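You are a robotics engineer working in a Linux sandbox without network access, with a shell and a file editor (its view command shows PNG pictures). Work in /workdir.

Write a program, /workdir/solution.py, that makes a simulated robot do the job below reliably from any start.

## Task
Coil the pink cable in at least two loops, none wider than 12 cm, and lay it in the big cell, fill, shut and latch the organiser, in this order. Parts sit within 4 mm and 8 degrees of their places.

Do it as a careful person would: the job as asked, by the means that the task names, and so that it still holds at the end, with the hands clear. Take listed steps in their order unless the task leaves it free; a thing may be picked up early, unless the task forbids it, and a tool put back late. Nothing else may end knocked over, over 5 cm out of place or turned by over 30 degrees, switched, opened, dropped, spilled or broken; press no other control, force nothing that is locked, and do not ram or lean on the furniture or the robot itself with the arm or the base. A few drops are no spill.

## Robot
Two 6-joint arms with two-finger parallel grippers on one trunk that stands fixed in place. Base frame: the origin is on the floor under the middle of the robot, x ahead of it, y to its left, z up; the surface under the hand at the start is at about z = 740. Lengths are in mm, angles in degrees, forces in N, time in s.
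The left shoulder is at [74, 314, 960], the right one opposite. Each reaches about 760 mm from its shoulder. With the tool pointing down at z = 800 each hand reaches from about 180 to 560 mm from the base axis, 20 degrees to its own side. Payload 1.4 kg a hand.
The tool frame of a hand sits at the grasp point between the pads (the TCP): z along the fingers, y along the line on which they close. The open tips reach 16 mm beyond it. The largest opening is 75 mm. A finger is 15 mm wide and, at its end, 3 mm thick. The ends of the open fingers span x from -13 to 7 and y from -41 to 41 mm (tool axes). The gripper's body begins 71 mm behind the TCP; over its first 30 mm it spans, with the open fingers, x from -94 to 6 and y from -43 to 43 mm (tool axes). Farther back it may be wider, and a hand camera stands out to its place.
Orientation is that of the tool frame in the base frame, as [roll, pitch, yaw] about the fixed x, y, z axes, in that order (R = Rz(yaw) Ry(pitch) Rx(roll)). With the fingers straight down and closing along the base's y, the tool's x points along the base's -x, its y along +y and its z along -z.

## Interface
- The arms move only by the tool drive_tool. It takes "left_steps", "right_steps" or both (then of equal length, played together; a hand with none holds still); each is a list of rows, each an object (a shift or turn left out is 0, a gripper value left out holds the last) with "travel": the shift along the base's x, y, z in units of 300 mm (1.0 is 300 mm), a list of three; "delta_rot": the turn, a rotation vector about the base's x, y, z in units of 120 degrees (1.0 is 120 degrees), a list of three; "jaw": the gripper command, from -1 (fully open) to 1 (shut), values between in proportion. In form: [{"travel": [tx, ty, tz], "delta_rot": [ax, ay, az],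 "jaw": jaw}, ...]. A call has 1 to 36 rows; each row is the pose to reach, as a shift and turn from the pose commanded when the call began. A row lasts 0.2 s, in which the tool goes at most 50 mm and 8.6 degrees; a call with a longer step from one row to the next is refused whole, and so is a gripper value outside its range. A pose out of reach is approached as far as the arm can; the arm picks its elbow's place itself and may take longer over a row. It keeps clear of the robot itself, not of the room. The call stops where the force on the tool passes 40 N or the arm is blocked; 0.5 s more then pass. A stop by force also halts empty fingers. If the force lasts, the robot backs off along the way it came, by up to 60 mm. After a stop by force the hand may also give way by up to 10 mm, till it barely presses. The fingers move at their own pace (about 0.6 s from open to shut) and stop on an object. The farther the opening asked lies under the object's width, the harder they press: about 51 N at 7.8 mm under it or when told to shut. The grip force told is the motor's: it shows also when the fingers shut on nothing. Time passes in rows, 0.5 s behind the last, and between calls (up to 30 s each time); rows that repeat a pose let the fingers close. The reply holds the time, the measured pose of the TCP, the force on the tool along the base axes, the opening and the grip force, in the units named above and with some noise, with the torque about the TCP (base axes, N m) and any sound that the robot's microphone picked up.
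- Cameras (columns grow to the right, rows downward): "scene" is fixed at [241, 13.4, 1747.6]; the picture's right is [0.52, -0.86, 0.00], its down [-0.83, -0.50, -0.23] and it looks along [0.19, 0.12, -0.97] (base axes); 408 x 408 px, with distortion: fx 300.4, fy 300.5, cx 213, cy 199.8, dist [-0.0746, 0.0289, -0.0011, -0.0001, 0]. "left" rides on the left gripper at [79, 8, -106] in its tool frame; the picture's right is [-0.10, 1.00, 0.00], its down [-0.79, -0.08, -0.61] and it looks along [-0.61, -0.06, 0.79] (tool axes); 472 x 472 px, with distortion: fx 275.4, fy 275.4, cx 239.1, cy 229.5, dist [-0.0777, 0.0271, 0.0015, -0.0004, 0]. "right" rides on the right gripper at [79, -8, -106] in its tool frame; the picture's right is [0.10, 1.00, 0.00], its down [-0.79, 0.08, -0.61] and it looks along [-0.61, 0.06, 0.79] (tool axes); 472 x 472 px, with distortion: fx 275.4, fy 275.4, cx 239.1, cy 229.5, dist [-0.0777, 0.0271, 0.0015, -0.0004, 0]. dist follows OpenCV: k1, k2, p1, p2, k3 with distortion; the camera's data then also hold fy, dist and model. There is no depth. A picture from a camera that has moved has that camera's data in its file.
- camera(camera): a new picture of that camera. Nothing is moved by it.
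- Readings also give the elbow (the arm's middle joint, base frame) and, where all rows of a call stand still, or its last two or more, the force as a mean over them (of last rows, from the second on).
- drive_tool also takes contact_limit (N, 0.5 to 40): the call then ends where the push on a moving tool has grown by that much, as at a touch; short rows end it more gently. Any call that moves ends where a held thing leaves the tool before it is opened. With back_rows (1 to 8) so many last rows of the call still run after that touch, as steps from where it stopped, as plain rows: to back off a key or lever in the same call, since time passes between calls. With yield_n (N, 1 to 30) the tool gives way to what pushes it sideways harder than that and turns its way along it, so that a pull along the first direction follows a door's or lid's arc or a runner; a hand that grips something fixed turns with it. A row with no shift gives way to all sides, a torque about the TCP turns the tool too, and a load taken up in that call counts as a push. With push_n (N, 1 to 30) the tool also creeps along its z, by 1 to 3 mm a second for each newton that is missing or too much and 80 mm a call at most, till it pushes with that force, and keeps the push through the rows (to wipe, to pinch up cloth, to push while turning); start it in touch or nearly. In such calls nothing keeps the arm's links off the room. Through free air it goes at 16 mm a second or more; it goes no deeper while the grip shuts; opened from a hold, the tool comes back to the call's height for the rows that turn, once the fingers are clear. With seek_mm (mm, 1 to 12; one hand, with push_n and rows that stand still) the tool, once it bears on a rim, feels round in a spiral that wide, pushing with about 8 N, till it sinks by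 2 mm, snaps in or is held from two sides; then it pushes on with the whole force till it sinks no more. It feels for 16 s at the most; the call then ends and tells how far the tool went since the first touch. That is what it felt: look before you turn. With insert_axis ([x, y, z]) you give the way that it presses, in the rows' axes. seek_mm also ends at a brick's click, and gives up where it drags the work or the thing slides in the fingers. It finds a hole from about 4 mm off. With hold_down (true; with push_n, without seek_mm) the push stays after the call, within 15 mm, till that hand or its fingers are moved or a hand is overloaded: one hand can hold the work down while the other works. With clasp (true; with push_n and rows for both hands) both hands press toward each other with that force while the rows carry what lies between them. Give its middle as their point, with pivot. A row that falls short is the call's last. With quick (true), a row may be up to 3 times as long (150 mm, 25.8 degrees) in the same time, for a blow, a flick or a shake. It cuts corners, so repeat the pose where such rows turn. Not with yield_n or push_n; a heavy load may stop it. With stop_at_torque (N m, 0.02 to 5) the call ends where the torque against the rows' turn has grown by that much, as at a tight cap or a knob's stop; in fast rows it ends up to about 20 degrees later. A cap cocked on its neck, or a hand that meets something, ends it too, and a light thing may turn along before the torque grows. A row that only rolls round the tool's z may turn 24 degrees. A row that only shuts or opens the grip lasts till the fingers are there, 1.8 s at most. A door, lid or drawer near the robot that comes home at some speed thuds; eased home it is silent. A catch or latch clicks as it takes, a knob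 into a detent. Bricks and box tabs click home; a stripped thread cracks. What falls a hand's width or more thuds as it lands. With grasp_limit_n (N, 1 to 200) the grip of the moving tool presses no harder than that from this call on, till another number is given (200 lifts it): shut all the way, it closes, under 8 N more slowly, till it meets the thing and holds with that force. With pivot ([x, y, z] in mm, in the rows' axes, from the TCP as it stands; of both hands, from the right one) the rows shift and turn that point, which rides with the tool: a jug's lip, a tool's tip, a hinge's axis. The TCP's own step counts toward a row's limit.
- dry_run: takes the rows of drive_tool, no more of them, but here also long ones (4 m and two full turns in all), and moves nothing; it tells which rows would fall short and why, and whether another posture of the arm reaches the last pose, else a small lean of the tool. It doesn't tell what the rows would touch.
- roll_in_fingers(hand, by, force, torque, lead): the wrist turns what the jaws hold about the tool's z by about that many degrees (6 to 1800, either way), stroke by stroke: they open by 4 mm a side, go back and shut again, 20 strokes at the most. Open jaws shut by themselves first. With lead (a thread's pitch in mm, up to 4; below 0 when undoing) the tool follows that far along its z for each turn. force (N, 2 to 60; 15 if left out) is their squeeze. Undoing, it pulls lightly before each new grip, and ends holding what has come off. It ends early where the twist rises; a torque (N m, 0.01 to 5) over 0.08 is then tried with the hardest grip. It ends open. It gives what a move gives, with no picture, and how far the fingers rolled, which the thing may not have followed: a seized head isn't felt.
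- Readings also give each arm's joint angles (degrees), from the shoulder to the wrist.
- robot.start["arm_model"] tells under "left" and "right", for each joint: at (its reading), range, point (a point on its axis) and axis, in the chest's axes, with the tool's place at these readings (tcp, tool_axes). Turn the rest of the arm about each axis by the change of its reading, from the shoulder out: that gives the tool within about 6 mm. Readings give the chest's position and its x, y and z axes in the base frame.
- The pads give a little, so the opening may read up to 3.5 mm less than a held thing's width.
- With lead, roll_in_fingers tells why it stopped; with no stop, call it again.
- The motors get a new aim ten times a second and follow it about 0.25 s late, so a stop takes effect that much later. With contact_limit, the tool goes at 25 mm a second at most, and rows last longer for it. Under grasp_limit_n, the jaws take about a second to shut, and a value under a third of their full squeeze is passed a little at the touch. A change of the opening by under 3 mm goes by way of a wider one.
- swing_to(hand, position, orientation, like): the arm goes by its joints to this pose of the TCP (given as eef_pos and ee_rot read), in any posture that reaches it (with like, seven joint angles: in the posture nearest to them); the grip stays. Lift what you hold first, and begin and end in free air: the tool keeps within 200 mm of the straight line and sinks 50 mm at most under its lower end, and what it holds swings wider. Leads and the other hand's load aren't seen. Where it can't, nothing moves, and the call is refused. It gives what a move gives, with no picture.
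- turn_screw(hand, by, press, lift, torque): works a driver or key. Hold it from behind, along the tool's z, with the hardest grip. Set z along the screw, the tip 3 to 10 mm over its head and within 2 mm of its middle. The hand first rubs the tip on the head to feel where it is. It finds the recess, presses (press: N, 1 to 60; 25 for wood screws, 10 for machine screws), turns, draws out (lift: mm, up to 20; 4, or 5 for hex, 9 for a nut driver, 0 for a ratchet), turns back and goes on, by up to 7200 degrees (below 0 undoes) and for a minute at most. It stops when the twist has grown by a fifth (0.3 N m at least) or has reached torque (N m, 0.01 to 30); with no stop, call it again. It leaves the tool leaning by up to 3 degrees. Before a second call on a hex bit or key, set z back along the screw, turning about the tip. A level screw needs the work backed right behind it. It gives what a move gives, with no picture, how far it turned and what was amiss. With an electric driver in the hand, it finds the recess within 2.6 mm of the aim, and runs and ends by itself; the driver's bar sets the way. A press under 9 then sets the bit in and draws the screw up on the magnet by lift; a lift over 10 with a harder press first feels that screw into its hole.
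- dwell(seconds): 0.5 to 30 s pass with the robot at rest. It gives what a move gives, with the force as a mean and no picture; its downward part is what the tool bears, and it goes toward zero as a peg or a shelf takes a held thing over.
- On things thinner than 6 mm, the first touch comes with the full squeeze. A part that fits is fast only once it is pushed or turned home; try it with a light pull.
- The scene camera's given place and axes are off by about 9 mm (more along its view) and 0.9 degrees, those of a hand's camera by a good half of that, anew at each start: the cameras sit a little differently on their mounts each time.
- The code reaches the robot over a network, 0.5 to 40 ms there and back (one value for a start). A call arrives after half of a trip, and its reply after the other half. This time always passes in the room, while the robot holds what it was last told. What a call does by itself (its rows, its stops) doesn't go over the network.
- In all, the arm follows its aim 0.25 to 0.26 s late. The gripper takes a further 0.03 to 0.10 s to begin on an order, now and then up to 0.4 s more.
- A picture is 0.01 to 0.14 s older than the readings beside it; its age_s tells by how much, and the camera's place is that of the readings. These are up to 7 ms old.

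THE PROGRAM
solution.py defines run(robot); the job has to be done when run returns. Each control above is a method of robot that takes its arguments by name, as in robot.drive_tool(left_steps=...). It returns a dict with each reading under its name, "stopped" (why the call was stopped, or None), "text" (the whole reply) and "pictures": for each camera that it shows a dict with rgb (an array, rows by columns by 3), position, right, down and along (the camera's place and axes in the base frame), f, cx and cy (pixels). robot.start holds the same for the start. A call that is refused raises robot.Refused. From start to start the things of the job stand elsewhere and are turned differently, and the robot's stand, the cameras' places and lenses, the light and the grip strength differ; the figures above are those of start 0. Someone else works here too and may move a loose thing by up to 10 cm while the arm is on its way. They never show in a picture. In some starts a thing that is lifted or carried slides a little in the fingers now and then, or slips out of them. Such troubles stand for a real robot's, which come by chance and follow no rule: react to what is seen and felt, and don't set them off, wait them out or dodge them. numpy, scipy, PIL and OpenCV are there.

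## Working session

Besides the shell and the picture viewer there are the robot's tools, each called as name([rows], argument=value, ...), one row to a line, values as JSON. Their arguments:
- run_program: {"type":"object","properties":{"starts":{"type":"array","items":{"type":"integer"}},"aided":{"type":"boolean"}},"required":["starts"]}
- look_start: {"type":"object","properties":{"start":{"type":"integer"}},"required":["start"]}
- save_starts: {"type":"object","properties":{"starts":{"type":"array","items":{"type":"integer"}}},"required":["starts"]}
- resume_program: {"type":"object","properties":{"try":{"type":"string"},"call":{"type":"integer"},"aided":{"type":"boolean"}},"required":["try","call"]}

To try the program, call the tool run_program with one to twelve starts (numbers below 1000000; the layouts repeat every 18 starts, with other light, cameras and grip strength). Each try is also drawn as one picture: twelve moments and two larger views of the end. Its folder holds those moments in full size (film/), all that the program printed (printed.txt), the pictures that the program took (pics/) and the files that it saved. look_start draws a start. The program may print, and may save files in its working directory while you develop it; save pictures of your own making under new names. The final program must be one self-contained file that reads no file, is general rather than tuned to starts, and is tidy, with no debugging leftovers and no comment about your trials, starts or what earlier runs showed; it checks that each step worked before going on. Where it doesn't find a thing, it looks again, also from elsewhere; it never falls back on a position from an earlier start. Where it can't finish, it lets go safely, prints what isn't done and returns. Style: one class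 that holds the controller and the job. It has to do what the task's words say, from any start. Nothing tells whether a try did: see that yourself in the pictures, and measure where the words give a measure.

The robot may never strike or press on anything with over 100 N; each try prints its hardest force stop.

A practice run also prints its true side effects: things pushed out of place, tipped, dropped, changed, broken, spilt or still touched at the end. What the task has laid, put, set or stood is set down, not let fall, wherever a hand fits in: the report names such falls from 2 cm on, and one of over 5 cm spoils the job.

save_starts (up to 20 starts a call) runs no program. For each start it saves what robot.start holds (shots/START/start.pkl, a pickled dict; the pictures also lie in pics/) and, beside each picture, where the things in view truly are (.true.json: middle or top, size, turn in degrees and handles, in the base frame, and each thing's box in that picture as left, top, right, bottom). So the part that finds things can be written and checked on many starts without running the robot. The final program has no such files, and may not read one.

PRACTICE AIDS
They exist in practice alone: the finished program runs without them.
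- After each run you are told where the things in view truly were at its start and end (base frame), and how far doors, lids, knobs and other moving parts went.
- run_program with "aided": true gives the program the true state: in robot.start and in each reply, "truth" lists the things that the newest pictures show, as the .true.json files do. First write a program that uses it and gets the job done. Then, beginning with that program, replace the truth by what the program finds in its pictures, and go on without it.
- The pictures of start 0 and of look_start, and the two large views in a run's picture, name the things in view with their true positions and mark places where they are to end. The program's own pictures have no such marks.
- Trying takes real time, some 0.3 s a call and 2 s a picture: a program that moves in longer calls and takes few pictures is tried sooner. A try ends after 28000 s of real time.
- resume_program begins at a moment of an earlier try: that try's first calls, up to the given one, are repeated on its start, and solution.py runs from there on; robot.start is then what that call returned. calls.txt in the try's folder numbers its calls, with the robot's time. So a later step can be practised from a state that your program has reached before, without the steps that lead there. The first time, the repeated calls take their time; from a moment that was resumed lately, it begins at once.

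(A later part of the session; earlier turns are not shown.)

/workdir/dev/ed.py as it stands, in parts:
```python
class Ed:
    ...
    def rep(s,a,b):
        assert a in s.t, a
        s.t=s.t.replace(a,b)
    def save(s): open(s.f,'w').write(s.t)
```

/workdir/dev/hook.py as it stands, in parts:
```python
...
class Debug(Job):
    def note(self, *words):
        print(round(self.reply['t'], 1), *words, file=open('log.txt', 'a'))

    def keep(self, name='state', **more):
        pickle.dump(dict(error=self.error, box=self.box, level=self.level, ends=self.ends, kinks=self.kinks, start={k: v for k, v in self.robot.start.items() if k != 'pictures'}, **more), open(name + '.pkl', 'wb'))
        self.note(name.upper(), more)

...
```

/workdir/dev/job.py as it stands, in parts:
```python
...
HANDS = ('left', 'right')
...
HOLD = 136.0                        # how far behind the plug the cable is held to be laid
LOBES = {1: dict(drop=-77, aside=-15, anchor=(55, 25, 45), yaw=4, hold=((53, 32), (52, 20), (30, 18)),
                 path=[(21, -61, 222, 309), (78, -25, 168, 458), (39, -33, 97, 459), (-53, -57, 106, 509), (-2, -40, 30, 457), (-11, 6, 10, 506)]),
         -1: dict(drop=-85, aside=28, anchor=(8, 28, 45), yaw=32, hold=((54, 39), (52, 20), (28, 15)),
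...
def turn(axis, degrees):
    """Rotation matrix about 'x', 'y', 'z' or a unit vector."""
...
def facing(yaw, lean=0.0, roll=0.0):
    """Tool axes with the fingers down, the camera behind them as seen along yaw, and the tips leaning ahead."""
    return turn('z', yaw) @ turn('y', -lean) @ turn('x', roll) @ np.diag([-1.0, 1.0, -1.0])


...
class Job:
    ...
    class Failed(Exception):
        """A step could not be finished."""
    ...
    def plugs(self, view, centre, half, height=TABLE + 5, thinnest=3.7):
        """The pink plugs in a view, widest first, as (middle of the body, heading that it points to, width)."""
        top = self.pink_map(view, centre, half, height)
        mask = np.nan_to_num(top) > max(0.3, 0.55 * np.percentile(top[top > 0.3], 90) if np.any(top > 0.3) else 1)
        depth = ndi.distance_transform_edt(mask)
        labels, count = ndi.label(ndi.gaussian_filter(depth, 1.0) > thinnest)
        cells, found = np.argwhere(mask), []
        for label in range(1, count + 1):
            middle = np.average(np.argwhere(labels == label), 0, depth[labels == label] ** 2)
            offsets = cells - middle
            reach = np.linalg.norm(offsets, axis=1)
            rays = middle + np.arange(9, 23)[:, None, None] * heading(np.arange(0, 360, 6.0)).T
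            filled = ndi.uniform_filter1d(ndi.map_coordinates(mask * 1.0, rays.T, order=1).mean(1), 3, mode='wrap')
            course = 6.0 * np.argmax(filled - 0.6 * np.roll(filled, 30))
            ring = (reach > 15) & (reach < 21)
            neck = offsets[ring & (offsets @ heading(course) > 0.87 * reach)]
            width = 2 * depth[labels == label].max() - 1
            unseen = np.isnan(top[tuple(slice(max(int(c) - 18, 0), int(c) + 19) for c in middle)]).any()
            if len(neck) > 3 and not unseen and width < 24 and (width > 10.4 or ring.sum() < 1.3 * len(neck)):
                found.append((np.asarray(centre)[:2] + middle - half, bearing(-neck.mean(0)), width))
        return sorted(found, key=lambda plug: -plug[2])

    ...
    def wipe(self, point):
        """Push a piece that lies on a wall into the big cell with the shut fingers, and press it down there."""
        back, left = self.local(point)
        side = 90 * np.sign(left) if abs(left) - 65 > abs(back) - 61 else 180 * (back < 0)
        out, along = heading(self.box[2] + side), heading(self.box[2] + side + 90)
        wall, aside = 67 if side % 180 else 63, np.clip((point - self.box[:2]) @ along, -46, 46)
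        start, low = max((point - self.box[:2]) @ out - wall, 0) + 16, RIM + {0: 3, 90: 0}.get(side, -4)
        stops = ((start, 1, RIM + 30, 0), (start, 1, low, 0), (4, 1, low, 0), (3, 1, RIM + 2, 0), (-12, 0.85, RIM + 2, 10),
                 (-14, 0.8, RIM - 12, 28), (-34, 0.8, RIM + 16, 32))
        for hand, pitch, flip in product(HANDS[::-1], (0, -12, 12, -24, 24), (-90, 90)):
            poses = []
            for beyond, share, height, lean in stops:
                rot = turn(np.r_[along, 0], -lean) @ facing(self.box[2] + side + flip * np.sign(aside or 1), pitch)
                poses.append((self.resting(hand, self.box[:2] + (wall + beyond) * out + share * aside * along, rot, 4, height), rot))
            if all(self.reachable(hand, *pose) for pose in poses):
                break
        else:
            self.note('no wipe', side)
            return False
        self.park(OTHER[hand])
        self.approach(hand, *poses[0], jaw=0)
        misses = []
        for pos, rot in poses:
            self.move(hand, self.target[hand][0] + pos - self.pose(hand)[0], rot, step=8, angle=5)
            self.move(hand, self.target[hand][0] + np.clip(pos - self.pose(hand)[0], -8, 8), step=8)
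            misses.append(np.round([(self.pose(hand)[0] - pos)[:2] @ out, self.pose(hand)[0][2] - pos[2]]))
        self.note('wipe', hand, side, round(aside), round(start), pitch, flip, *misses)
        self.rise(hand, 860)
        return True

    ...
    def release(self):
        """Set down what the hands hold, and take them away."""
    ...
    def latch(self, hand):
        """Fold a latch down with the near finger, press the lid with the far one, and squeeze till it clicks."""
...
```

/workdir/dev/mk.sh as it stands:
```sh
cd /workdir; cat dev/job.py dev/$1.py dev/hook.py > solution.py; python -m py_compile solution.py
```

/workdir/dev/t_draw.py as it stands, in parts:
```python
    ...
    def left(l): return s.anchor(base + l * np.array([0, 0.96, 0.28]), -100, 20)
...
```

```bash
cd /workdir; sed -n 1430,1800p dev/job.py
```

```text
        camera, pose = self.camera(view), np.array(pose, float)
        best = self.bundle_match(view, pose, camera, part)
        for scale in (1, 1, 1, 0.5, 0.5, 0.5, 0.25, 0.25, 0.12, 0.12, 0.06):
            for step, sign in product(np.diag(steps)[np.nonzero(steps)], (scale, -scale)):
                score = self.bundle_match(view, pose + sign * step, camera, part)
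                if score > best:
                    best, pose = score, pose + sign * step
        return best, pose

    def spot_bundle(self, view, centre, half):
        """Score and pose of the loose white cable in a view, searched this far round a place."""
        centre = np.asarray(centre, float)[:2]
        top = self.overhead(view, np.exp(view['bright']), centre, half + 30, 755.0, cell=2.0)
        places = centre + 2.0 * np.stack(np.mgrid[:len(top) - 30, :len(top) - 30], -1) - 2 * (half // 2)
        back, left = self.local(places)
        weight = np.where(self.off_box(places) > 0, 1, 0.8) * (ndi.minimum_filter(top, 25)[15:-15, 15:-15] > 0)
        weight[np.hypot(back + SMALL_CELL[1], left - SMALL_CELL[0]) < 25] = 0       # the cable that is packed already
        pattern = np.full((65, 65), 0.3, np.float32)
        pattern[tuple(np.int32(BUNDLE[:, 1::-1] + 32).clip(0, 64).T)] = BUNDLE_SHADE
        best = (0.0, np.r_[centre, 0, 0])
        for yaw in range(0, 360, 12):
            turned = ndi.rotate(ndi.gaussian_filter(pattern, 1.0), yaw, reshape=False, order=1, cval=0.3)[2:-2:2, 2:-2:2]
            score = cv2.matchTemplate(top, turned, cv2.TM_CCOEFF_NORMED) * weight
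            if score.max() > best[0]:
                best = score.max(), np.r_[places.reshape(-1, 2)[score.argmax()], yaw, 0]
        score, pose = self.fit_bundle(view, best[1])
        return score - 0.1 * (self.off_box(pose) == 0 and self.local(pose)[0] > HINGE), pose

    def find_bundle(self, last):
        """Pose of the loose white cable from a close view, looking first where it was last; or None."""
        places = [self.box[:2] + place for place in ([50, 270], [160, 230], [0, 350], [150, 360], [0, 150], [100, 0])]
        for place in last + places:
            view = self.look('left', place[:2], yaw=0.6 * self.radial('left', place), lean=5, height=930)
            score, pose = self.spot_bundle(view, place, 230) if view else (0, None)
            for aside in (0, 40) if score > 0.4 else ():
                radial = self.radial('left', pose)
                view = self.look('left', pose[:2] + 20 * heading(radial), yaw=radial + aside, height=845)
                score, found = self.spot_bundle(view, pose, 110) if view else (0, None)
                self.note('bundle', round(score, 2), found)
                if score > 0.5:
                    return found
        return None

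    def bundle_grip(self, pose, flip, lean, roll=0.0):
        """Pose of the left hand on the wide plug of the white cable."""
        rot, point = facing(pose[2] - 90 + flip, lean, roll), self.placed(WHITE_PLUG, pose)
        return self.resting('left', point, rot, 14, point[2]), rot

    def can_grip(self, pose, *stance):
        pos, rot = self.bundle_grip(pose, *stance)
        return all(self.reachable('left', pos + [0, 0, up], rot) for up in (-5, 60))

    def bundle_place(self):
        return np.r_[self.placed(SMALL_CELL)[:2], self.box[2], 2.0]

    def spare_place(self, yaw):
        """A pose on the table, left of the organiser, in which the white cable can be gripped anew."""
        return np.array([330.0, self.placed([215, 0, 0])[1], yaw, 0])

    def bundle_plan(self, pose):
        """A stance to pick the white cable up in, and where it goes: into its cell, or first to a handier place."""
        stances = [(flip, lean) for lean in (8, 0, 18, -10, 28) for flip in (0, 180)]
        for stance in stances:
            if self.can_grip(pose, *stance) and self.can_grip(self.bundle_place(), *stance):
                return (*stance, 0), self.bundle_place()
        for roll, stance, aside in product((0, 10, -10, 20, -20, 30, -30), stances, (0, 30, -30, 60, -60, 85, -85)):
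            handy = self.spare_place(self.radial('left', self.spare_place(0)) + 90 + aside)
            if self.can_grip(pose, *stance, roll) and self.can_grip(handy, *stance) and self.can_grip(handy, 0, 8):
                return (*stance, roll), handy
        raise self.Failed('the white cable is out of reach')

    def take_bundle(self, pose, stance):
        """Pinch the white cable by its wide plug, after a look from right above; gives the hand's height over it."""
        pos, rot = self.bundle_grip(pose, *stance)
        self.approach('left', pos, rot, jaw=75)
        self.move('left', pos + [0, 0, 40], rot, step=20, hold=1)
        view = self.picture('left')
        if self.off_box(pose) == 0:
            (back, left), swing = self.local(pose), pose[2] - self.box[2]
            score = self.relocate(view, 24, 6)
            seen = np.r_[self.placed([left, back, 0])[:2], self.box[2] + swing, 0]
        else:
            score, seen = self.fit_bundle(view, pose)
        self.note('close', score, seen - pose)
        if score < 0.5:
            return None
        seen[3] = pose[3]
        pos, rot = self.bundle_grip(seen, *stance)
        width = self.pinch('left', self.placed(WHITE_PLUG, seen), rot, 24, WHITE_PLUG[2] + seen[3], firmly=False, gently=seen[3] > 0)
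        self.note('white', np.round(stance), width, self.pose('left')[0] - pos)
        return self.pose('left')[0][2] - pos[2] if 11 < width < 17 else None

    def held_miss(self, stance, over):
        """Shift and turn that bring the held white cable over its cell, from the holes in its plug and the cell's rim."""
        view = self.picture('left')
        self.relocate(view, 24, 6)
        pos, rot = self.pose('left')
        pose = np.r_[0, 0, bearing(rot[:2, 1]) + stance[0], -over]
        pose += np.insert(pos - self.bundle_grip(np.r_[pose[:3], 0], *stance[:2])[0], 2, 0)
        holes = self.placed(HOLES, pose)
        top = ndi.gaussian_filter(self.overhead(view, view['bright'], holes, (9, 11), holes[2], pose[2], 0.5), 1.0)
        dark = np.min([np.roll(top, (a, b), (0, 1)) + np.roll(top, (-a, -b), (0, 1))
                       for a, b in ((0, 4), (4, 0), (3, 3), (3, -3))], 0) / 2 - top
        pair = np.minimum(dark[4:-16], dark[16:-4])[:, 4:-4]
        back, left = (np.array(np.unravel_index(pair.argmax(), pair.shape)) - (np.array(pair.shape) - 1) / 2) / 2
        self.note('holes', round(pair.max(), 2), left, back)
        if pair.max() > 0.18:
            pose[:2] = self.placed([left, back, 0], pose)[:2]
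        miss = self.bundle_place() - pose
        return miss[:2], wrap(miss[2])

    def set_bundle(self, goal, stance, over):
        """Carry the white cable to a place and lower it there, into the organiser by sight; False if it is lost."""
        def shift(miss, swing, height):
            now, (sent, rot) = self.pose('left')[0], self.target['left']
            self.move('left', sent + [*miss, pos[2] + over + height - now[2]], turn('z', swing) @ rot, step=6, hold=1)
            return self.pose('left')[0] - [*(now[:2] + miss), pos[2] + over + height]

        self.rise('left', self.pose('left')[0][2] + 45)
        pos, rot = self.bundle_grip(goal, *stance[:2])
        self.move('left', pos + [0, 0, 48], rot, step=25, angle=6)
        if self.opening('left') < 11:
            return False
        self.move('left', pos + [0, 0, 40], step=15, hold=1)
        if self.off_box(goal) > 0:
            shift([0, 0], 0, -3)
            return self.opening('left') > 11
        for aside in (0, 3, -3):
            miss, swing = self.held_miss(stance, over)
            rest = shift(miss + aside * heading(self.box[2]), swing, 33)
            rest = shift(-rest[:2], 0, 26)
            rest = shift(-rest[:2], 0, 8)
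            self.note('down', aside, miss, round(swing, 1), rest)
            if self.opening('left') < 11:
                return False
            if rest[2] < 12:
                break
            self.move('left', self.target['left'][0] + [0, 0, 38], step=15, hold=1)
        else:
            return self.set_bundle(self.spare_place(self.box[2]), stance, over)
        for height in (2, -2):
            miss, swing = self.held_miss(stance, over)
            self.note('centre', miss, round(swing, 1), shift(np.clip(miss, -4, 4), np.clip(swing, -4, 4), height))
        return self.opening('left') > 11

    def packed_bundle(self):
        """Pose of the white cable in its cell, with whether it sits right; None if it is not there."""
        view = self.view_box('left', SMALL_CELL, 855)
        lift = [0, 0, 0, 2 + self.lift]
        score, pose = self.fit_bundle(view, self.spot_bundle(view, self.bundle_place(), 30)[1] + lift, (1, 1, 3, 0))
        clear, rear = self.fit_bundle(view, np.r_[self.placed(SMALL_CELL * [1, -1, 1])[:2], self.box[2], 0] + lift, (1, 1, 3, 0))
        pose[3] = 2.0
        miss = self.bundle_place() - pose
        self.note('packed', round(score, 2), round(clear, 2), np.array(self.local(pose)), round(wrap(miss[2]), 1), round(miss[3], 1), np.array(self.local(rear)))
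        if score < 0.45:
            return None, False
        return pose, score > 0.85 * clear and np.linalg.norm(miss[:2]) < 3.2 and abs(wrap(miss[2]) - 1.5) < 5

    def fill(self):
        """Set the loose white cable in the empty small cell, the same way round as the other one."""
        self.park('right')
        pose, last = None, []
        for attempt in range(7):
            pose = self.find_bundle(last) if pose is None else pose
            if pose is None:
                continue
            stance, goal = self.bundle_plan(pose)
            over = self.take_bundle(pose, stance)
            carried = over is not None and self.set_bundle(goal, stance, over)
            self.grip('left', min(self.opening('left') + 9, 23), hold=1)
            self.move('left', self.target['left'][0] + [0, 0, 70], step=20)
            last, boxed, pose = [goal if carried else self.tip('left')], self.off_box(goal if carried else pose) == 0, None
            if boxed:
                pose, right = self.packed_bundle()
                self.spy('packed')
                if right:
                    return
        raise self.Failed('the white cable does not sit in its cell')

    # ---------------------------------------------------------------- the lid and the latches

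    def view_box(self, hand, point=(33, 0, 0), height=890):
        """Look at a point of the organiser and take the organiser's pose anew; gives the view."""
        for aside, more in ((0, 0), (30, 0), (-30, 40), (0, 80)):
            place = self.placed(point)[:2]
            view = self.look(hand, place, yaw=self.radial(hand, place) + SIDE[hand] * aside, height=height + more)
            if view and self.relocate(view):
                return view
        raise self.Failed('the organiser was not found again')

    def wall_grip(self, radius, lean, angle=LID_OPEN, box=None):
        """Pose of the left hand as it pinches the lid's left wall, with the lid at this angle."""
        box = self.box if box is None else box
        rot = facing(box[2], lean + LID_OPEN - angle)
        return self.placed([134.5, *lid_point(radius, 1, angle)], box) - rot @ PAD, rot

    def wall_stance(self, angles, boxes):
        """Radius and lean with which the left hand can hold the lid at these angles and places, or None."""
        for lean, radius in product((5, 15, 25, -8), (90, 70, 105)):
            if all(self.reachable('left', *self.wall_grip(radius, lean, angle, box), 6) for angle, box in product(angles, boxes)):
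                return radius, lean
        return None

    def take_lid(self, radius, lean):
        """Pinch the left wall of the open lid; False if the fingers do not find it."""
        pos, rot = self.wall_grip(radius, lean)
        self.approach('left', pos, rot, jaw=24)
        if 0.4 < self.pinch('left', pos + rot @ PAD, rot, 24, lid_point(radius, 6)[1], firmly=False, gently=True) < 4:
            return True
        self.note('no wall', self.opening('left'))
        self.let_go('left')
        return False

    def prop(self, hand, angles, depths, outside):
        """Poses in which the shut fingers, coming from their side, touch the lid's edge on its outside or inside."""
        sideways = np.r_[heading(self.box[2] + 90), 0]
        for roll, lean in sorted(product((50, 40, 60), (0, 12, -12, 24, -24, 36, -36)), key=lambda pair: abs(pair[0] - 50) + abs(pair[1])):
            rot, poses = facing(self.box[2], lean, -SIDE[hand] * roll), []
            for angle, depth in zip(angles, depths):
                normal = np.r_[heading(self.box[2]) * np.sin(np.radians(angle)), np.cos(np.radians(angle))] * (1 if outside else -1)
                edge = self.placed([33.3 + SIDE[hand] * 100, *lid_point(100, 8 * outside, angle)])
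                section = np.array([[x, y, 0] for x in (7, -9 - depth) for y in (-5, 5)]) @ rot.T
                section -= np.outer(section @ sideways, rot[:, 2]) / (rot[:, 2] @ sideways)
                poses.append((edge + (depth - TIP) * rot[:, 2] - (section @ normal).min() * normal, rot))
            if all(self.reachable(hand, *pose) for pose in poses):
                return poses
        return None

    def lid_plan(self):
        """How the left hand raises the lid, the right one pushes it over and the left one lowers it."""
        return (self.wall_stance((LID_OPEN, 160, 132), [self.box]), self.prop('right', (148, 134, 118, 103, 88, 76, 66), [30] * 7, True),
                self.prop('left', (62, 48, 35, 24, 15), (30, 30, 26, 18, 10), False))

    def latch_pose(self, hand, back, height):
        """Pose with the near fingertip at a point before a latch, and the far one over the lid."""
        rot = turn(np.r_[heading(self.box[2] + 90), 0], -14.5) @ facing(self.box[2] - 90 * SIDE[hand])
        return self.placed([LATCHES[hand], back, height]) - TIP * rot[:, 2] + SIDE[hand] * 36 * rot[:, 1], rot

    def handy(self, box):
        """Whether the hands could fill, shut and latch the organiser if it stood there."""
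        now, self.box = self.box, box
        good = (all(self.reachable(hand, *self.latch_pose(hand, -80, height)) for hand, height in product(HANDS, (750, 790)))
                and self.can_grip(self.bundle_place() - [8, 0, 0, 0], 0, 8) and None not in self.lid_plan())
        self.box = now
        return good

    def make_room(self):
        """Slide the organiser by its lid, if the hands cannot work on it where it stands, and no farther than they need."""
        for attempt in range(3):
            self.park('left')
            middle = self.placed([33, 0, 0])[:2]
            for shift, swing in sorted(product(range(-40, 81, 8), range(-30, 31, 5)), key=lambda pair: np.hypot(pair[0], 1.8 * pair[1])):
                goal = np.r_[middle + [shift, 0] - 33 * heading(self.box[2] + swing + 90), self.box[2] + swing]
                if abs(goal[2]) <= abs(self.box[2]) + 5 and self.handy(goal):
                    break
            else:
                raise self.Failed('the organiser stands out of reach')
            self.note('room', shift, swing)
            if shift == swing == 0:
                return
            goal += (goal - self.box) * 0.1
            stance = self.wall_stance([LID_OPEN], [self.box, goal])
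            if stance and self.take_lid(*stance):
                self.drive('left', *[self.wall_grip(*stance, 185, box) for box in np.linspace(self.box, goal, 3)], step=10, angle=3)
                self.move('left', *self.wall_grip(*stance, box=goal), hold=1)
                self.let_go('left')
                self.box = goal
            self.view_box('left')
        self.park('left')

    def lid_angle(self, view):
        """The angle at which the lid's lines fit a view best."""
        def support(angle):
            found = self.edges(view, self.box, lid_lines(angle)[[1, 4, 5, 6, 7]], 2.5)
            return np.sum(np.abs(self.edge_terms(view, self.box, found)[0]) < 1.2)
        angles = [0, 3, 6, 10, 15, 22, *range(72, 110, 3), 182, 185, LID_OPEN]
        self.note('lid', [(angle, support(angle)) for angle in sorted(angles, key=support)[-3:]])
        return max(angles, key=support)

    def swing_lid(self, upright):
        """Raise the lid with the left hand, push it over with the right one, and ease it down with the left."""
        self.park('left')
        stance, push, catch = self.lid_plan()
        if stance is None or push is None:
            raise self.Failed('the lid is out of reach')
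        if not upright:
            if not self.take_lid(*stance):
                return
            self.drive('left', *[self.wall_grip(*stance, angle) for angle in np.linspace(180, 132, 6)], step=15, angle=5)
            self.view_box('right', (-25, -15, 0), 900)
            push = self.lid_plan()[1] or push
            self.move('right', self.target['right'][0] + [0, -100, 20])
        right = np.r_[heading(self.box[2] - 90), 0]
        self.move('right', push[0][0] + 80 * right + [0, 0, 60], push[0][1], jaw=0)
        self.drive('right', (push[0][0] + 50 * right, push[0][1]), *push[:2], step=15)
        if not upright:
            self.grip('left', 24, hold=1)
            pos, rot = self.target['left']
            self.move('left', pos - 25 * rot[:, 2], step=10)
            self.move('left', pos - 50 * rot[:, 2] - 70 * right + [0, 0, 30], jaw=0)
        catch = self.lid_plan()[2] or catch
        if catch:
            self.move('left', catch[0][0] - 60 * right, catch[0][1], jaw=0)
            self.move('left', *catch[0], step=20)
        self.drive('right', *push[2:], step=12)
        self.move('right', push[-1][0] + 70 * right + [0, 0, 50])
        if catch:
            self.drive('left', *catch[1:], step=12)
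            self.move('left', catch[-1][0] - 35 * right + [0, 0, 2], step=8)
        self.park('right')

    def shut(self):
        """Shut the lid."""
        for attempt in range(4):
            self.rise('left', 900)
            view = self.view_box('left', height=930)
            angle = self.lid_angle(view)
            if angle < 30:
                return
            if angle > 150:
                self.make_room()
            self.swing_lid(angle < 150)
        raise self.Failed('the lid is not shut')

    def latch(self, hand):
        """Fold a latch down with the near finger, press the lid with the far one, and squeeze till it clicks."""
        self.park(OTHER[hand])
        for press in (9, 13, 16):
            self.view_box(hand)
            self.move(hand, *self.latch_pose(hand, -73, 830), jaw=72)
            self.move(hand, *self.latch_pose(hand, -73, 787), step=15)
            lag = np.clip(self.pose(hand)[0] - self.target[hand][0], -8, 8)
            self.move(hand, self.latch_pose(hand, -72, 760)[0] - lag, step=5, hold=1)
            clicks = self.clicks
            self.spy('down')
            self.move(hand, self.latch_pose(hand, -72, 758 - press)[0] - lag, step=5)
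            self.note('pressed', self.pose(hand)[0] - self.latch_pose(hand, -72, 758)[0])
            for width, force in ((67, 7), (63, 7), (59, 200), (52, 200)):
                self.grip(hand, width, hold=3, grasp_limit_n=force)
                if self.clicks > clicks:
                    break
            self.spy((width, force))
            home = self.clicks > clicks
            self.move(hand, self.target[hand][0] + [0, 0, press + 4], step=5, grasp_limit_n=200)
            self.move(hand, self.target[hand][0] + [0, 0, 60], step=20, jaw=75)
            if home:
                return
        raise self.Failed(f'the {hand} latch did not click')
```

```bash
cd /workdir; cp dev/job.py dev/job_072.py; cat > v/e7.py <<'EOF'
import sys; sys.path.insert(0, 'dev')
from ed import Ed
e = Ed()
e.rep("""            unseen = np.isnan(top[tuple(slice(max(int(c) - 18, 0), int(c) + 19) for c in middle)]).any()
""", """            unseen = np.isnan(padded[tuple(slice(int(c), int(c) + 37) for c in middle)]).any()
""")
e.rep("""        cells, found = np.argwhere(mask), []
""", """        cells, found, padded = np.argwhere(mask), [], np.pad(top, 18, constant_values=np.nan)
""")
e.rep("""yaw=4, hold=((53, 32), (52, 20), (30, 18)),
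                 path=[(21, -61, 222, 309), (78, -25, 168, 458), (39, -33, 97, 459), (-53, -57, 106, 509), (-2, -40, 30, 457), (-11, 6, 10, 506)]),""",
"""yaw=12, hold=((50, 34), (52, 20), (32, 19)),
                 path=[(45, -47, 202, 295), (55, 8, 165, 490), (41, -9, 131, 478), (-10, -44, 107, 507), (1, -35, 16, 437), (-16, 17, 12, 503)]),""")
e.rep("""        for hand, pitch, flip in product(HANDS[::-1], (0, -12, 12, -24, 24), (-90, 90)):
""", """        for slant, hand, pitch, flip in product((1, 0.5, 0, -0.5), HANDS[::-1], (0, -12, 12, -24, 24), (-90, 90)):
""")
e.rep("rot = turn(np.r_[along, 0], -lean) @ facing(", "rot = turn(np.r_[along, 0], -slant * lean if slant > 0 else -30 * slant) @ facing(")
e.rep("self.note('wipe', hand, side,", "self.note('wipe', hand, slant, side,")
e.rep("""        raise self.Failed(f'the {hand} latch did not click')""", """        raise self.Failed(f'the {hand} latch did not click')

    # ---------------------------------------------------------------- the job

    def run(self):
        \"\"\"Take the steps in their order; where one cannot be finished, let go and tell what is left.\"\"\"
        steps = [('find the organiser', self.survey), ('bring the organiser within reach', self.make_room),
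                 ('coil the pink cable in the big cell', self.coil), ('put the white cable in its cell', self.fill),
                 ('shut the lid', self.shut), ('close the left latch', lambda: self.latch('left')),
                 ('close the right latch', lambda: self.latch('right'))]
        for k, (_, step) in enumerate(steps):
            try:
                step()
            except (self.Failed, self.robot.Refused) as trouble:
                print(f'Stopped: {trouble}. Not done: ' + '; '.join(name for name, _ in steps[k:]) + '.')
                self.note('FAILED', trouble)
                break
        else:
            self.note('DONE')
        self.release()""")
e.save()
EOF
python v/e7.py; cat dev/ed.py; sed -n 420,600p dev/job.py
```

```text
class Ed:
    def __init__(s,f='/workdir/dev/job.py'): s.f=f; s.t=open(f).read()
    def put(s,a,b,new=''):
        i=s.t.index(a); j=s.t.index(b,i); s.t=s.t[:i]+new+s.t[j:]
    def rep(s,a,b):
        assert a in s.t, a
        s.t=s.t.replace(a,b)
    def save(s): open(s.f,'w').write(s.t)
    def spot_box(self, view, centre=(330, 20), radius=190, yaws=np.arange(-50, 51, 2.0), lifts=(0,)):
        """Score and pose (x, y, heading, seeming lift) of the best match of the organiser's rim in a view."""
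        centre, best, half = np.array(centre, float), (0.0, None), radius + 150
        for yaw, lift in product(yaws, lifts):
            top = self.overhead(view, view['bright'], centre, half, RIM + lift, yaw, 2.0, np.nan)
            ridges = []
            for axis in (0, 1):
                ridge = np.nan_to_num(top - np.maximum(np.roll(top, 2, axis), np.roll(top, -2, axis)))
                ridge = ndi.uniform_filter1d(np.clip(ridge, -0.03, 0.08), 7, 1 - axis)
                ridges.append(ndi.maximum_filter1d(ridge, 3, axis).clip(0))
            score = 0
            for (a, b), weight in zip(LINES[:RIM_LINES, :, 1::-1], (1, 1, 1, 1, 2, 2)):
                axis, length = int(a[0] != b[0]), int(np.linalg.norm(b - a) / 2)
                line = ndi.uniform_filter1d(ridges[axis], length, 1 - axis) * length * weight
                score = score + np.roll(line, -np.round((a + b) / 4).astype(int), (0, 1))
            score = score[75:-75, 75:-75]
            if score.max() > best[0]:
                back, left = (np.array(np.unravel_index(score.argmax(), score.shape)) - radius // 2) * 2.0
                best = score.max(), np.r_[centre + back * heading(yaw) + left * heading(yaw + 90), yaw, lift]
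        return best

    def edges(self, view, box, lines, reach):
        """Points on the organiser's lines, each with the nearest bright ridge in the view and the normal there."""
        counts = (np.linalg.norm(lines[:, 1] - lines[:, 0], axis=1) / 4).astype(int)
        points = np.vstack([np.linspace(a, b, n) for (a, b), n in zip(lines, counts)])
        ahead = points + np.repeat((lines[:, 1] - lines[:, 0]) / counts[:, None], counts, 0)
        pixels = self.project(view, self.placed(points, box))
        along = self.project(view, self.placed(ahead, box)) - pixels
        along /= np.linalg.norm(along, axis=1)[:, None] + 1e-9
        normal = np.c_[-along[:, 1], along[:, 0]]
        offsets = np.arange(-reach - 3, reach + 3.1, 0.5)
        across = pixels[:, None] + offsets[:, None] * normal[:, None]
        profile = np.mean([ndi.map_coordinates(view['bright'], (across + k * along[:, None]).T[::-1], order=1,
                                               cval=np.nan).T for k in (-2, 0, 2)], 0)
        flanks = profile[:, :-12], profile[:, 12:]
        ridge = np.nan_to_num(profile[:, 6:-6] - 0.6 * np.maximum(*flanks) - 0.4 * np.minimum(*flanks))
        offsets = offsets[6:-6]
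        peak = (ridge * np.exp(-0.5 * (offsets / reach) ** 2)).argmax(1)
        inner = np.clip(peak, 1, len(offsets) - 2)
        before, top, after = (ridge[np.arange(len(ridge)), inner + k] for k in (-1, 0, 1))
        offset = offsets[inner] + np.clip(0.25 * (before - after) / np.minimum(before - 2 * top + after, -1e-6), -.5, .5)
        good = (top > 0.04) & (peak == inner)
        return points[good], (pixels + offset[:, None] * normal)[good], normal[good]

    def edge_terms(self, view, box, found):
        """Distances of found edges from the model's, and their slopes for the arm's errors and the box's pose."""
        points, pixels, normal = found
        hand, (pos, rot) = view['hand'], self.camera(view)
        world = self.placed(points, box)
        now = self.project(view, world, (pos, rot))
        slope = np.stack([((self.project(view, world + 0.1 * e, (pos, rot)) - now) * normal).sum(1) / 0.1
                          for e in np.eye(3)], 1)
        _, tool, pivots, axes = self.chain(hand, view['angles'] + self.error[hand][:6])

        def about(pivot, axis):
            return np.radians((np.cross(axis, world - pivot) * slope).sum(1))
        arm = np.c_[np.transpose([-about(p, a) for p, a in zip(pivots, axes)]), -slope @ tool,
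                    np.transpose([-about(pos, a) for a in tool.T])]
        return ((pixels - now) * normal).sum(1), arm, np.c_[slope[:, :2], about(np.r_[box[:2], 0], [0, 0, 1]), slope[:, 2]]

    def fingertips(self, views):
        """Pixels of the two open fingertips, which stand dark in all the views of one hand."""
        grey = np.percentile([view['rgb'].mean(2) / np.median(view['rgb'][:200]) for view in views], 75, 0)
        found = []
        for x, y in np.round(self.tip_pixels(views[0])).astype(int):
            patch = ndi.gaussian_filter(grey[y - 40:y + 60, x - 45:x + 45], 0.7)
            level = 0.55 * np.percentile(patch[-25:], 25) + 0.45 * np.percentile(patch[:25], 15)
            labels = ndi.label(ndi.binary_opening(patch < level, np.ones((2, 2))))[0]
            rows, cols = np.nonzero(labels == np.bincount(labels[-1], minlength=2)[1:].argmax() + 1)
            found.append([cols[rows < rows.min() + 3].mean() + x - 45, rows.min() + y - 40.5])
        return np.array(found)

    def tip_pixels(self, view):
        """Where the open fingertips should show in a view."""
        pos, rot = self.corrected(view['hand'], view['angles'], *view['tool'])
        return self.project(view, pos + np.array([[6, -39, 15.5], [6, 39, 15.5]]) @ rot.T)

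    def tip_terms(self, view, found):
        """Distances of the found fingertips from the model's, and their slopes for the camera's mount."""
        error, now, slopes = self.error[view['hand']], self.tip_pixels(view), []
        for k in range(6, 12):
            error[k] += 0.01
            slopes.append((self.tip_pixels(view) - now).ravel() / 0.01)
            error[k] -= 0.01
        return (found - now).ravel(), np.transpose(slopes)

    def calibrate(self, views):
        """Fit both arms' joint offsets and camera mounts, and the organiser's pose, to its lines in the views."""
        self.box = np.median([view['box'][:3] for view in views], 0)
        prior = np.r_[np.tile([2.0] * 5 + [3.0] + [3.5] * 3 + [0.5] * 3, 2), 100, 100, 100] ** -2.0
        own = [[view for view in views if view['hand'] == hand] for hand in HANDS]
        tips = [self.fingertips(some) for some in own]
        for first, (count, reach) in enumerate(((RIM_LINES, 6), (RIM_LINES, 8), (RIM_LINES, 5), (None, 5), (None, 3.5),
                                                (None, 2.5), (None, 2.5))):
            found = [self.edges(view, self.box if first else view['box'], LINES[:count], reach) for view in views]
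            for scale in (4, 1, 0.4) if first else (100, 10, 3, 1):
                normal = np.diag(prior)
                pull = -prior * np.r_[self.error['left'], self.error['right'], 0, 0, 0]
                for view, edges in zip(views, found):
                    miss, arm, box = self.edge_terms(view, self.box, edges)
                    jac = np.zeros((len(miss), 27))
                    jac[:, 12 * HANDS.index(view['hand']):][:, :12], jac[:, 24:] = arm, box[:, :3]
                    weighted = jac.T * 0.25 / (1 + (miss / (scale * reach / 2)) ** 2)
                    normal, pull = normal + weighted @ jac, pull + weighted @ miss
                    view['fit'] = int((np.abs(miss) < 1).sum())
                for k, (some, seen) in enumerate(zip(own, tips)):
                    (miss, jac), mount = self.tip_terms(some[0], seen), slice(12 * k + 6, 12 * k + 12)
                    if abs(miss[1] - miss[3]) < 5 and abs(miss[0] - miss[2]) < 18:
                        normal[mount, mount] += 10 * jac.T @ jac
                        pull[mount] += 10 * jac.T @ miss
                step = np.linalg.solve(normal, pull)
                self.error = {hand: self.error[hand] + step[12 * k:12 * k + 12] for k, hand in enumerate(HANDS)}
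                self.box = self.box + step[24:]

    def register(self, views, box):
        """Match the organiser in each view and calibrate; again from the result while some views do not fit."""
        for attempt in range(3):
            for view in views:
                view['score'], view['box'] = self.spot_box(view, box[:2], 60, box[2] + np.arange(-14, 15, 2.0),
                                                           np.arange(-32, 33, 8.0))
            good = [view for view in views if view['score'] > 14]
            if any(sum(view['hand'] == hand for view in good) < 3 for hand in HANDS):
                return False
            self.calibrate(good)
            box = self.box
            if min(view['fit'] for view in good) > 200:
                break
        return np.median([view['fit'] for view in good]) > 150

    def relocate(self, view, radius=100, swing=24, least=10):
        """Take the organiser's pose anew from one view; False if that does not show it."""
        score, box = self.spot_box(view, self.box[:2], radius, self.box[2] + np.arange(-swing, swing + 1, 2.0))
        if score < least:
            self.note('no box', score)
            return swing == 24 and self.relocate(view, 130, 60, 17)
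        for count, reach in ((RIM_LINES, 6), (BODY_LINES, 4), (BODY_LINES, 2.5), (BODY_LINES, 2.5)):
            found = self.edges(view, box, LINES[:count], reach)
            for scale in (4, 1, 0.4):
                miss, _, jac = self.edge_terms(view, box, found)
                weighted = jac.T / (1 + (miss / (scale * reach / 2)) ** 2)
                box = box + np.linalg.solve(weighted @ jac + 0.2 * np.eye(4), weighted @ miss - [0, 0, 0, 0.2 * box[3]])
        self.note('relocate', round(score), np.sum(np.abs(miss) < 1), box[:3] - self.box, round(box[3], 1))
        if np.sum(np.abs(miss) < 1) < 50:
            return False
        self.box, self.lift = box[:3], box[3]
        return True

    def search_box(self):
        """A first guess at the organiser's pose."""
        for hand in HANDS:
            for point in ((300, 50), (370, 60), (310, -60), (310, 180), (450, 0)):
                view = self.look(hand, point, lean=10, height=960)
                score, found = self.spot_box(view) if view else (0, None)
                if score > 20:
                    return found
            self.park(hand)
        raise self.Failed('the organiser was not found')

    def survey(self):
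        """Find the organiser and calibrate both arms on it."""
        for higher in (0, 25, -15):
            for hand in sorted(HANDS, key=lambda h: -SIDE[h] * self.pose(h)[0][1]):
                self.park(hand)
            views, box = [], self.search_box()
            middle = self.placed([30, 25, TABLE], box)
            for hand, side in SIDE.items():
                self.park(OTHER[hand])
                for swing, lean, roll, height in ((70, 0, 0, 930), (45, 20, 0, 940), (20, 0, 18, 890), (0, 0, 0, 870),
                                                  (-10, 25, 0, 900), (-45, 0, -12, 910), (-70, 0, 0, 930)):
                    views.append(self.look(hand, middle, yaw=self.radial(hand, middle) + side * swing, lean=lean,
                                           roll=side * roll, height=height + higher))
            self.park('right')
            views = list(filter(None, views))
            if self.register(views, box):
                self.target = {hand: self.chain(hand, self.aims[hand] + self.error[hand][:6])[:2] for hand in HANDS}
                self.note('box', self.box, [(round(view['score']), view.get('fit')) for view in views], *self.error.values())
                return views
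            self.error = {hand: np.zeros(12) for hand in HANDS}
        raise self.Failed('the arms could not be calibrated on the organiser')

    # ---------------------------------------------------------------- the pink cable
```

```bash
cd /workdir; cat > dev/t_f.py <<'EOF'

def test(s, robot):
    survey, coil = s.survey, s.coil
    s.survey = lambda: (survey(), s.keep('cal'))
    s.coil = lambda: (coil(), s.keep('coiled'))
    s.limit = 880
    s.run()
EOF
sh dev/mk.sh t_f; cat dev/s.sh
```

```text
cd /workdir; date; for d in runs/$1_*; do echo "${d#runs/} tuck $(grep -c ' tuck' $d/log.txt) redo $(grep -c REDO $d/log.txt) str $(grep -c straighten $d/log.txt) short $(grep -c 'short:' $d/log.txt) turned $(grep -o 'turned [0-9]*' $d/log.txt | cut -c8- | tr '\n' ' ') $(grep -e COILED $d/log.txt | cut -d' ' -f1) $(grep -v '^$' $d/log.txt | tail -1 | sed 's/.*Failed://' | cut -c1-100)"; done
python - $1 <<'Q' 2>/dev/null
import cv2,numpy as np,glob,sys
ims=[]
for d in sorted(glob.glob(f'runs/{sys.argv[1]}_start*')):
    im=[cv2.imread(f'{d}/{n}.png') for n in ('cellB','cellA','cell')]; im=np.vstack([np.zeros((280,280,3),np.uint8) if i is None else cv2.resize(np.uint8(np.clip(i*(105/i.mean()),0,255)),(280,280),interpolation=cv2.INTER_AREA) for i in im])
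    if not im.any(): continue
    cv2.putText(im,d[14:],(4,18),0,.6,(0,255,255),2); cv2.circle(im,(140,700),99,(0,255,0),1); ims.append(im)
ims+=[ims[0]*0]*(-len(ims)%6)
cv2.imwrite('v/a.png',np.vstack([np.hstack(ims[k:k+6]) for k in range(0,len(ims),6)]))
Q
```

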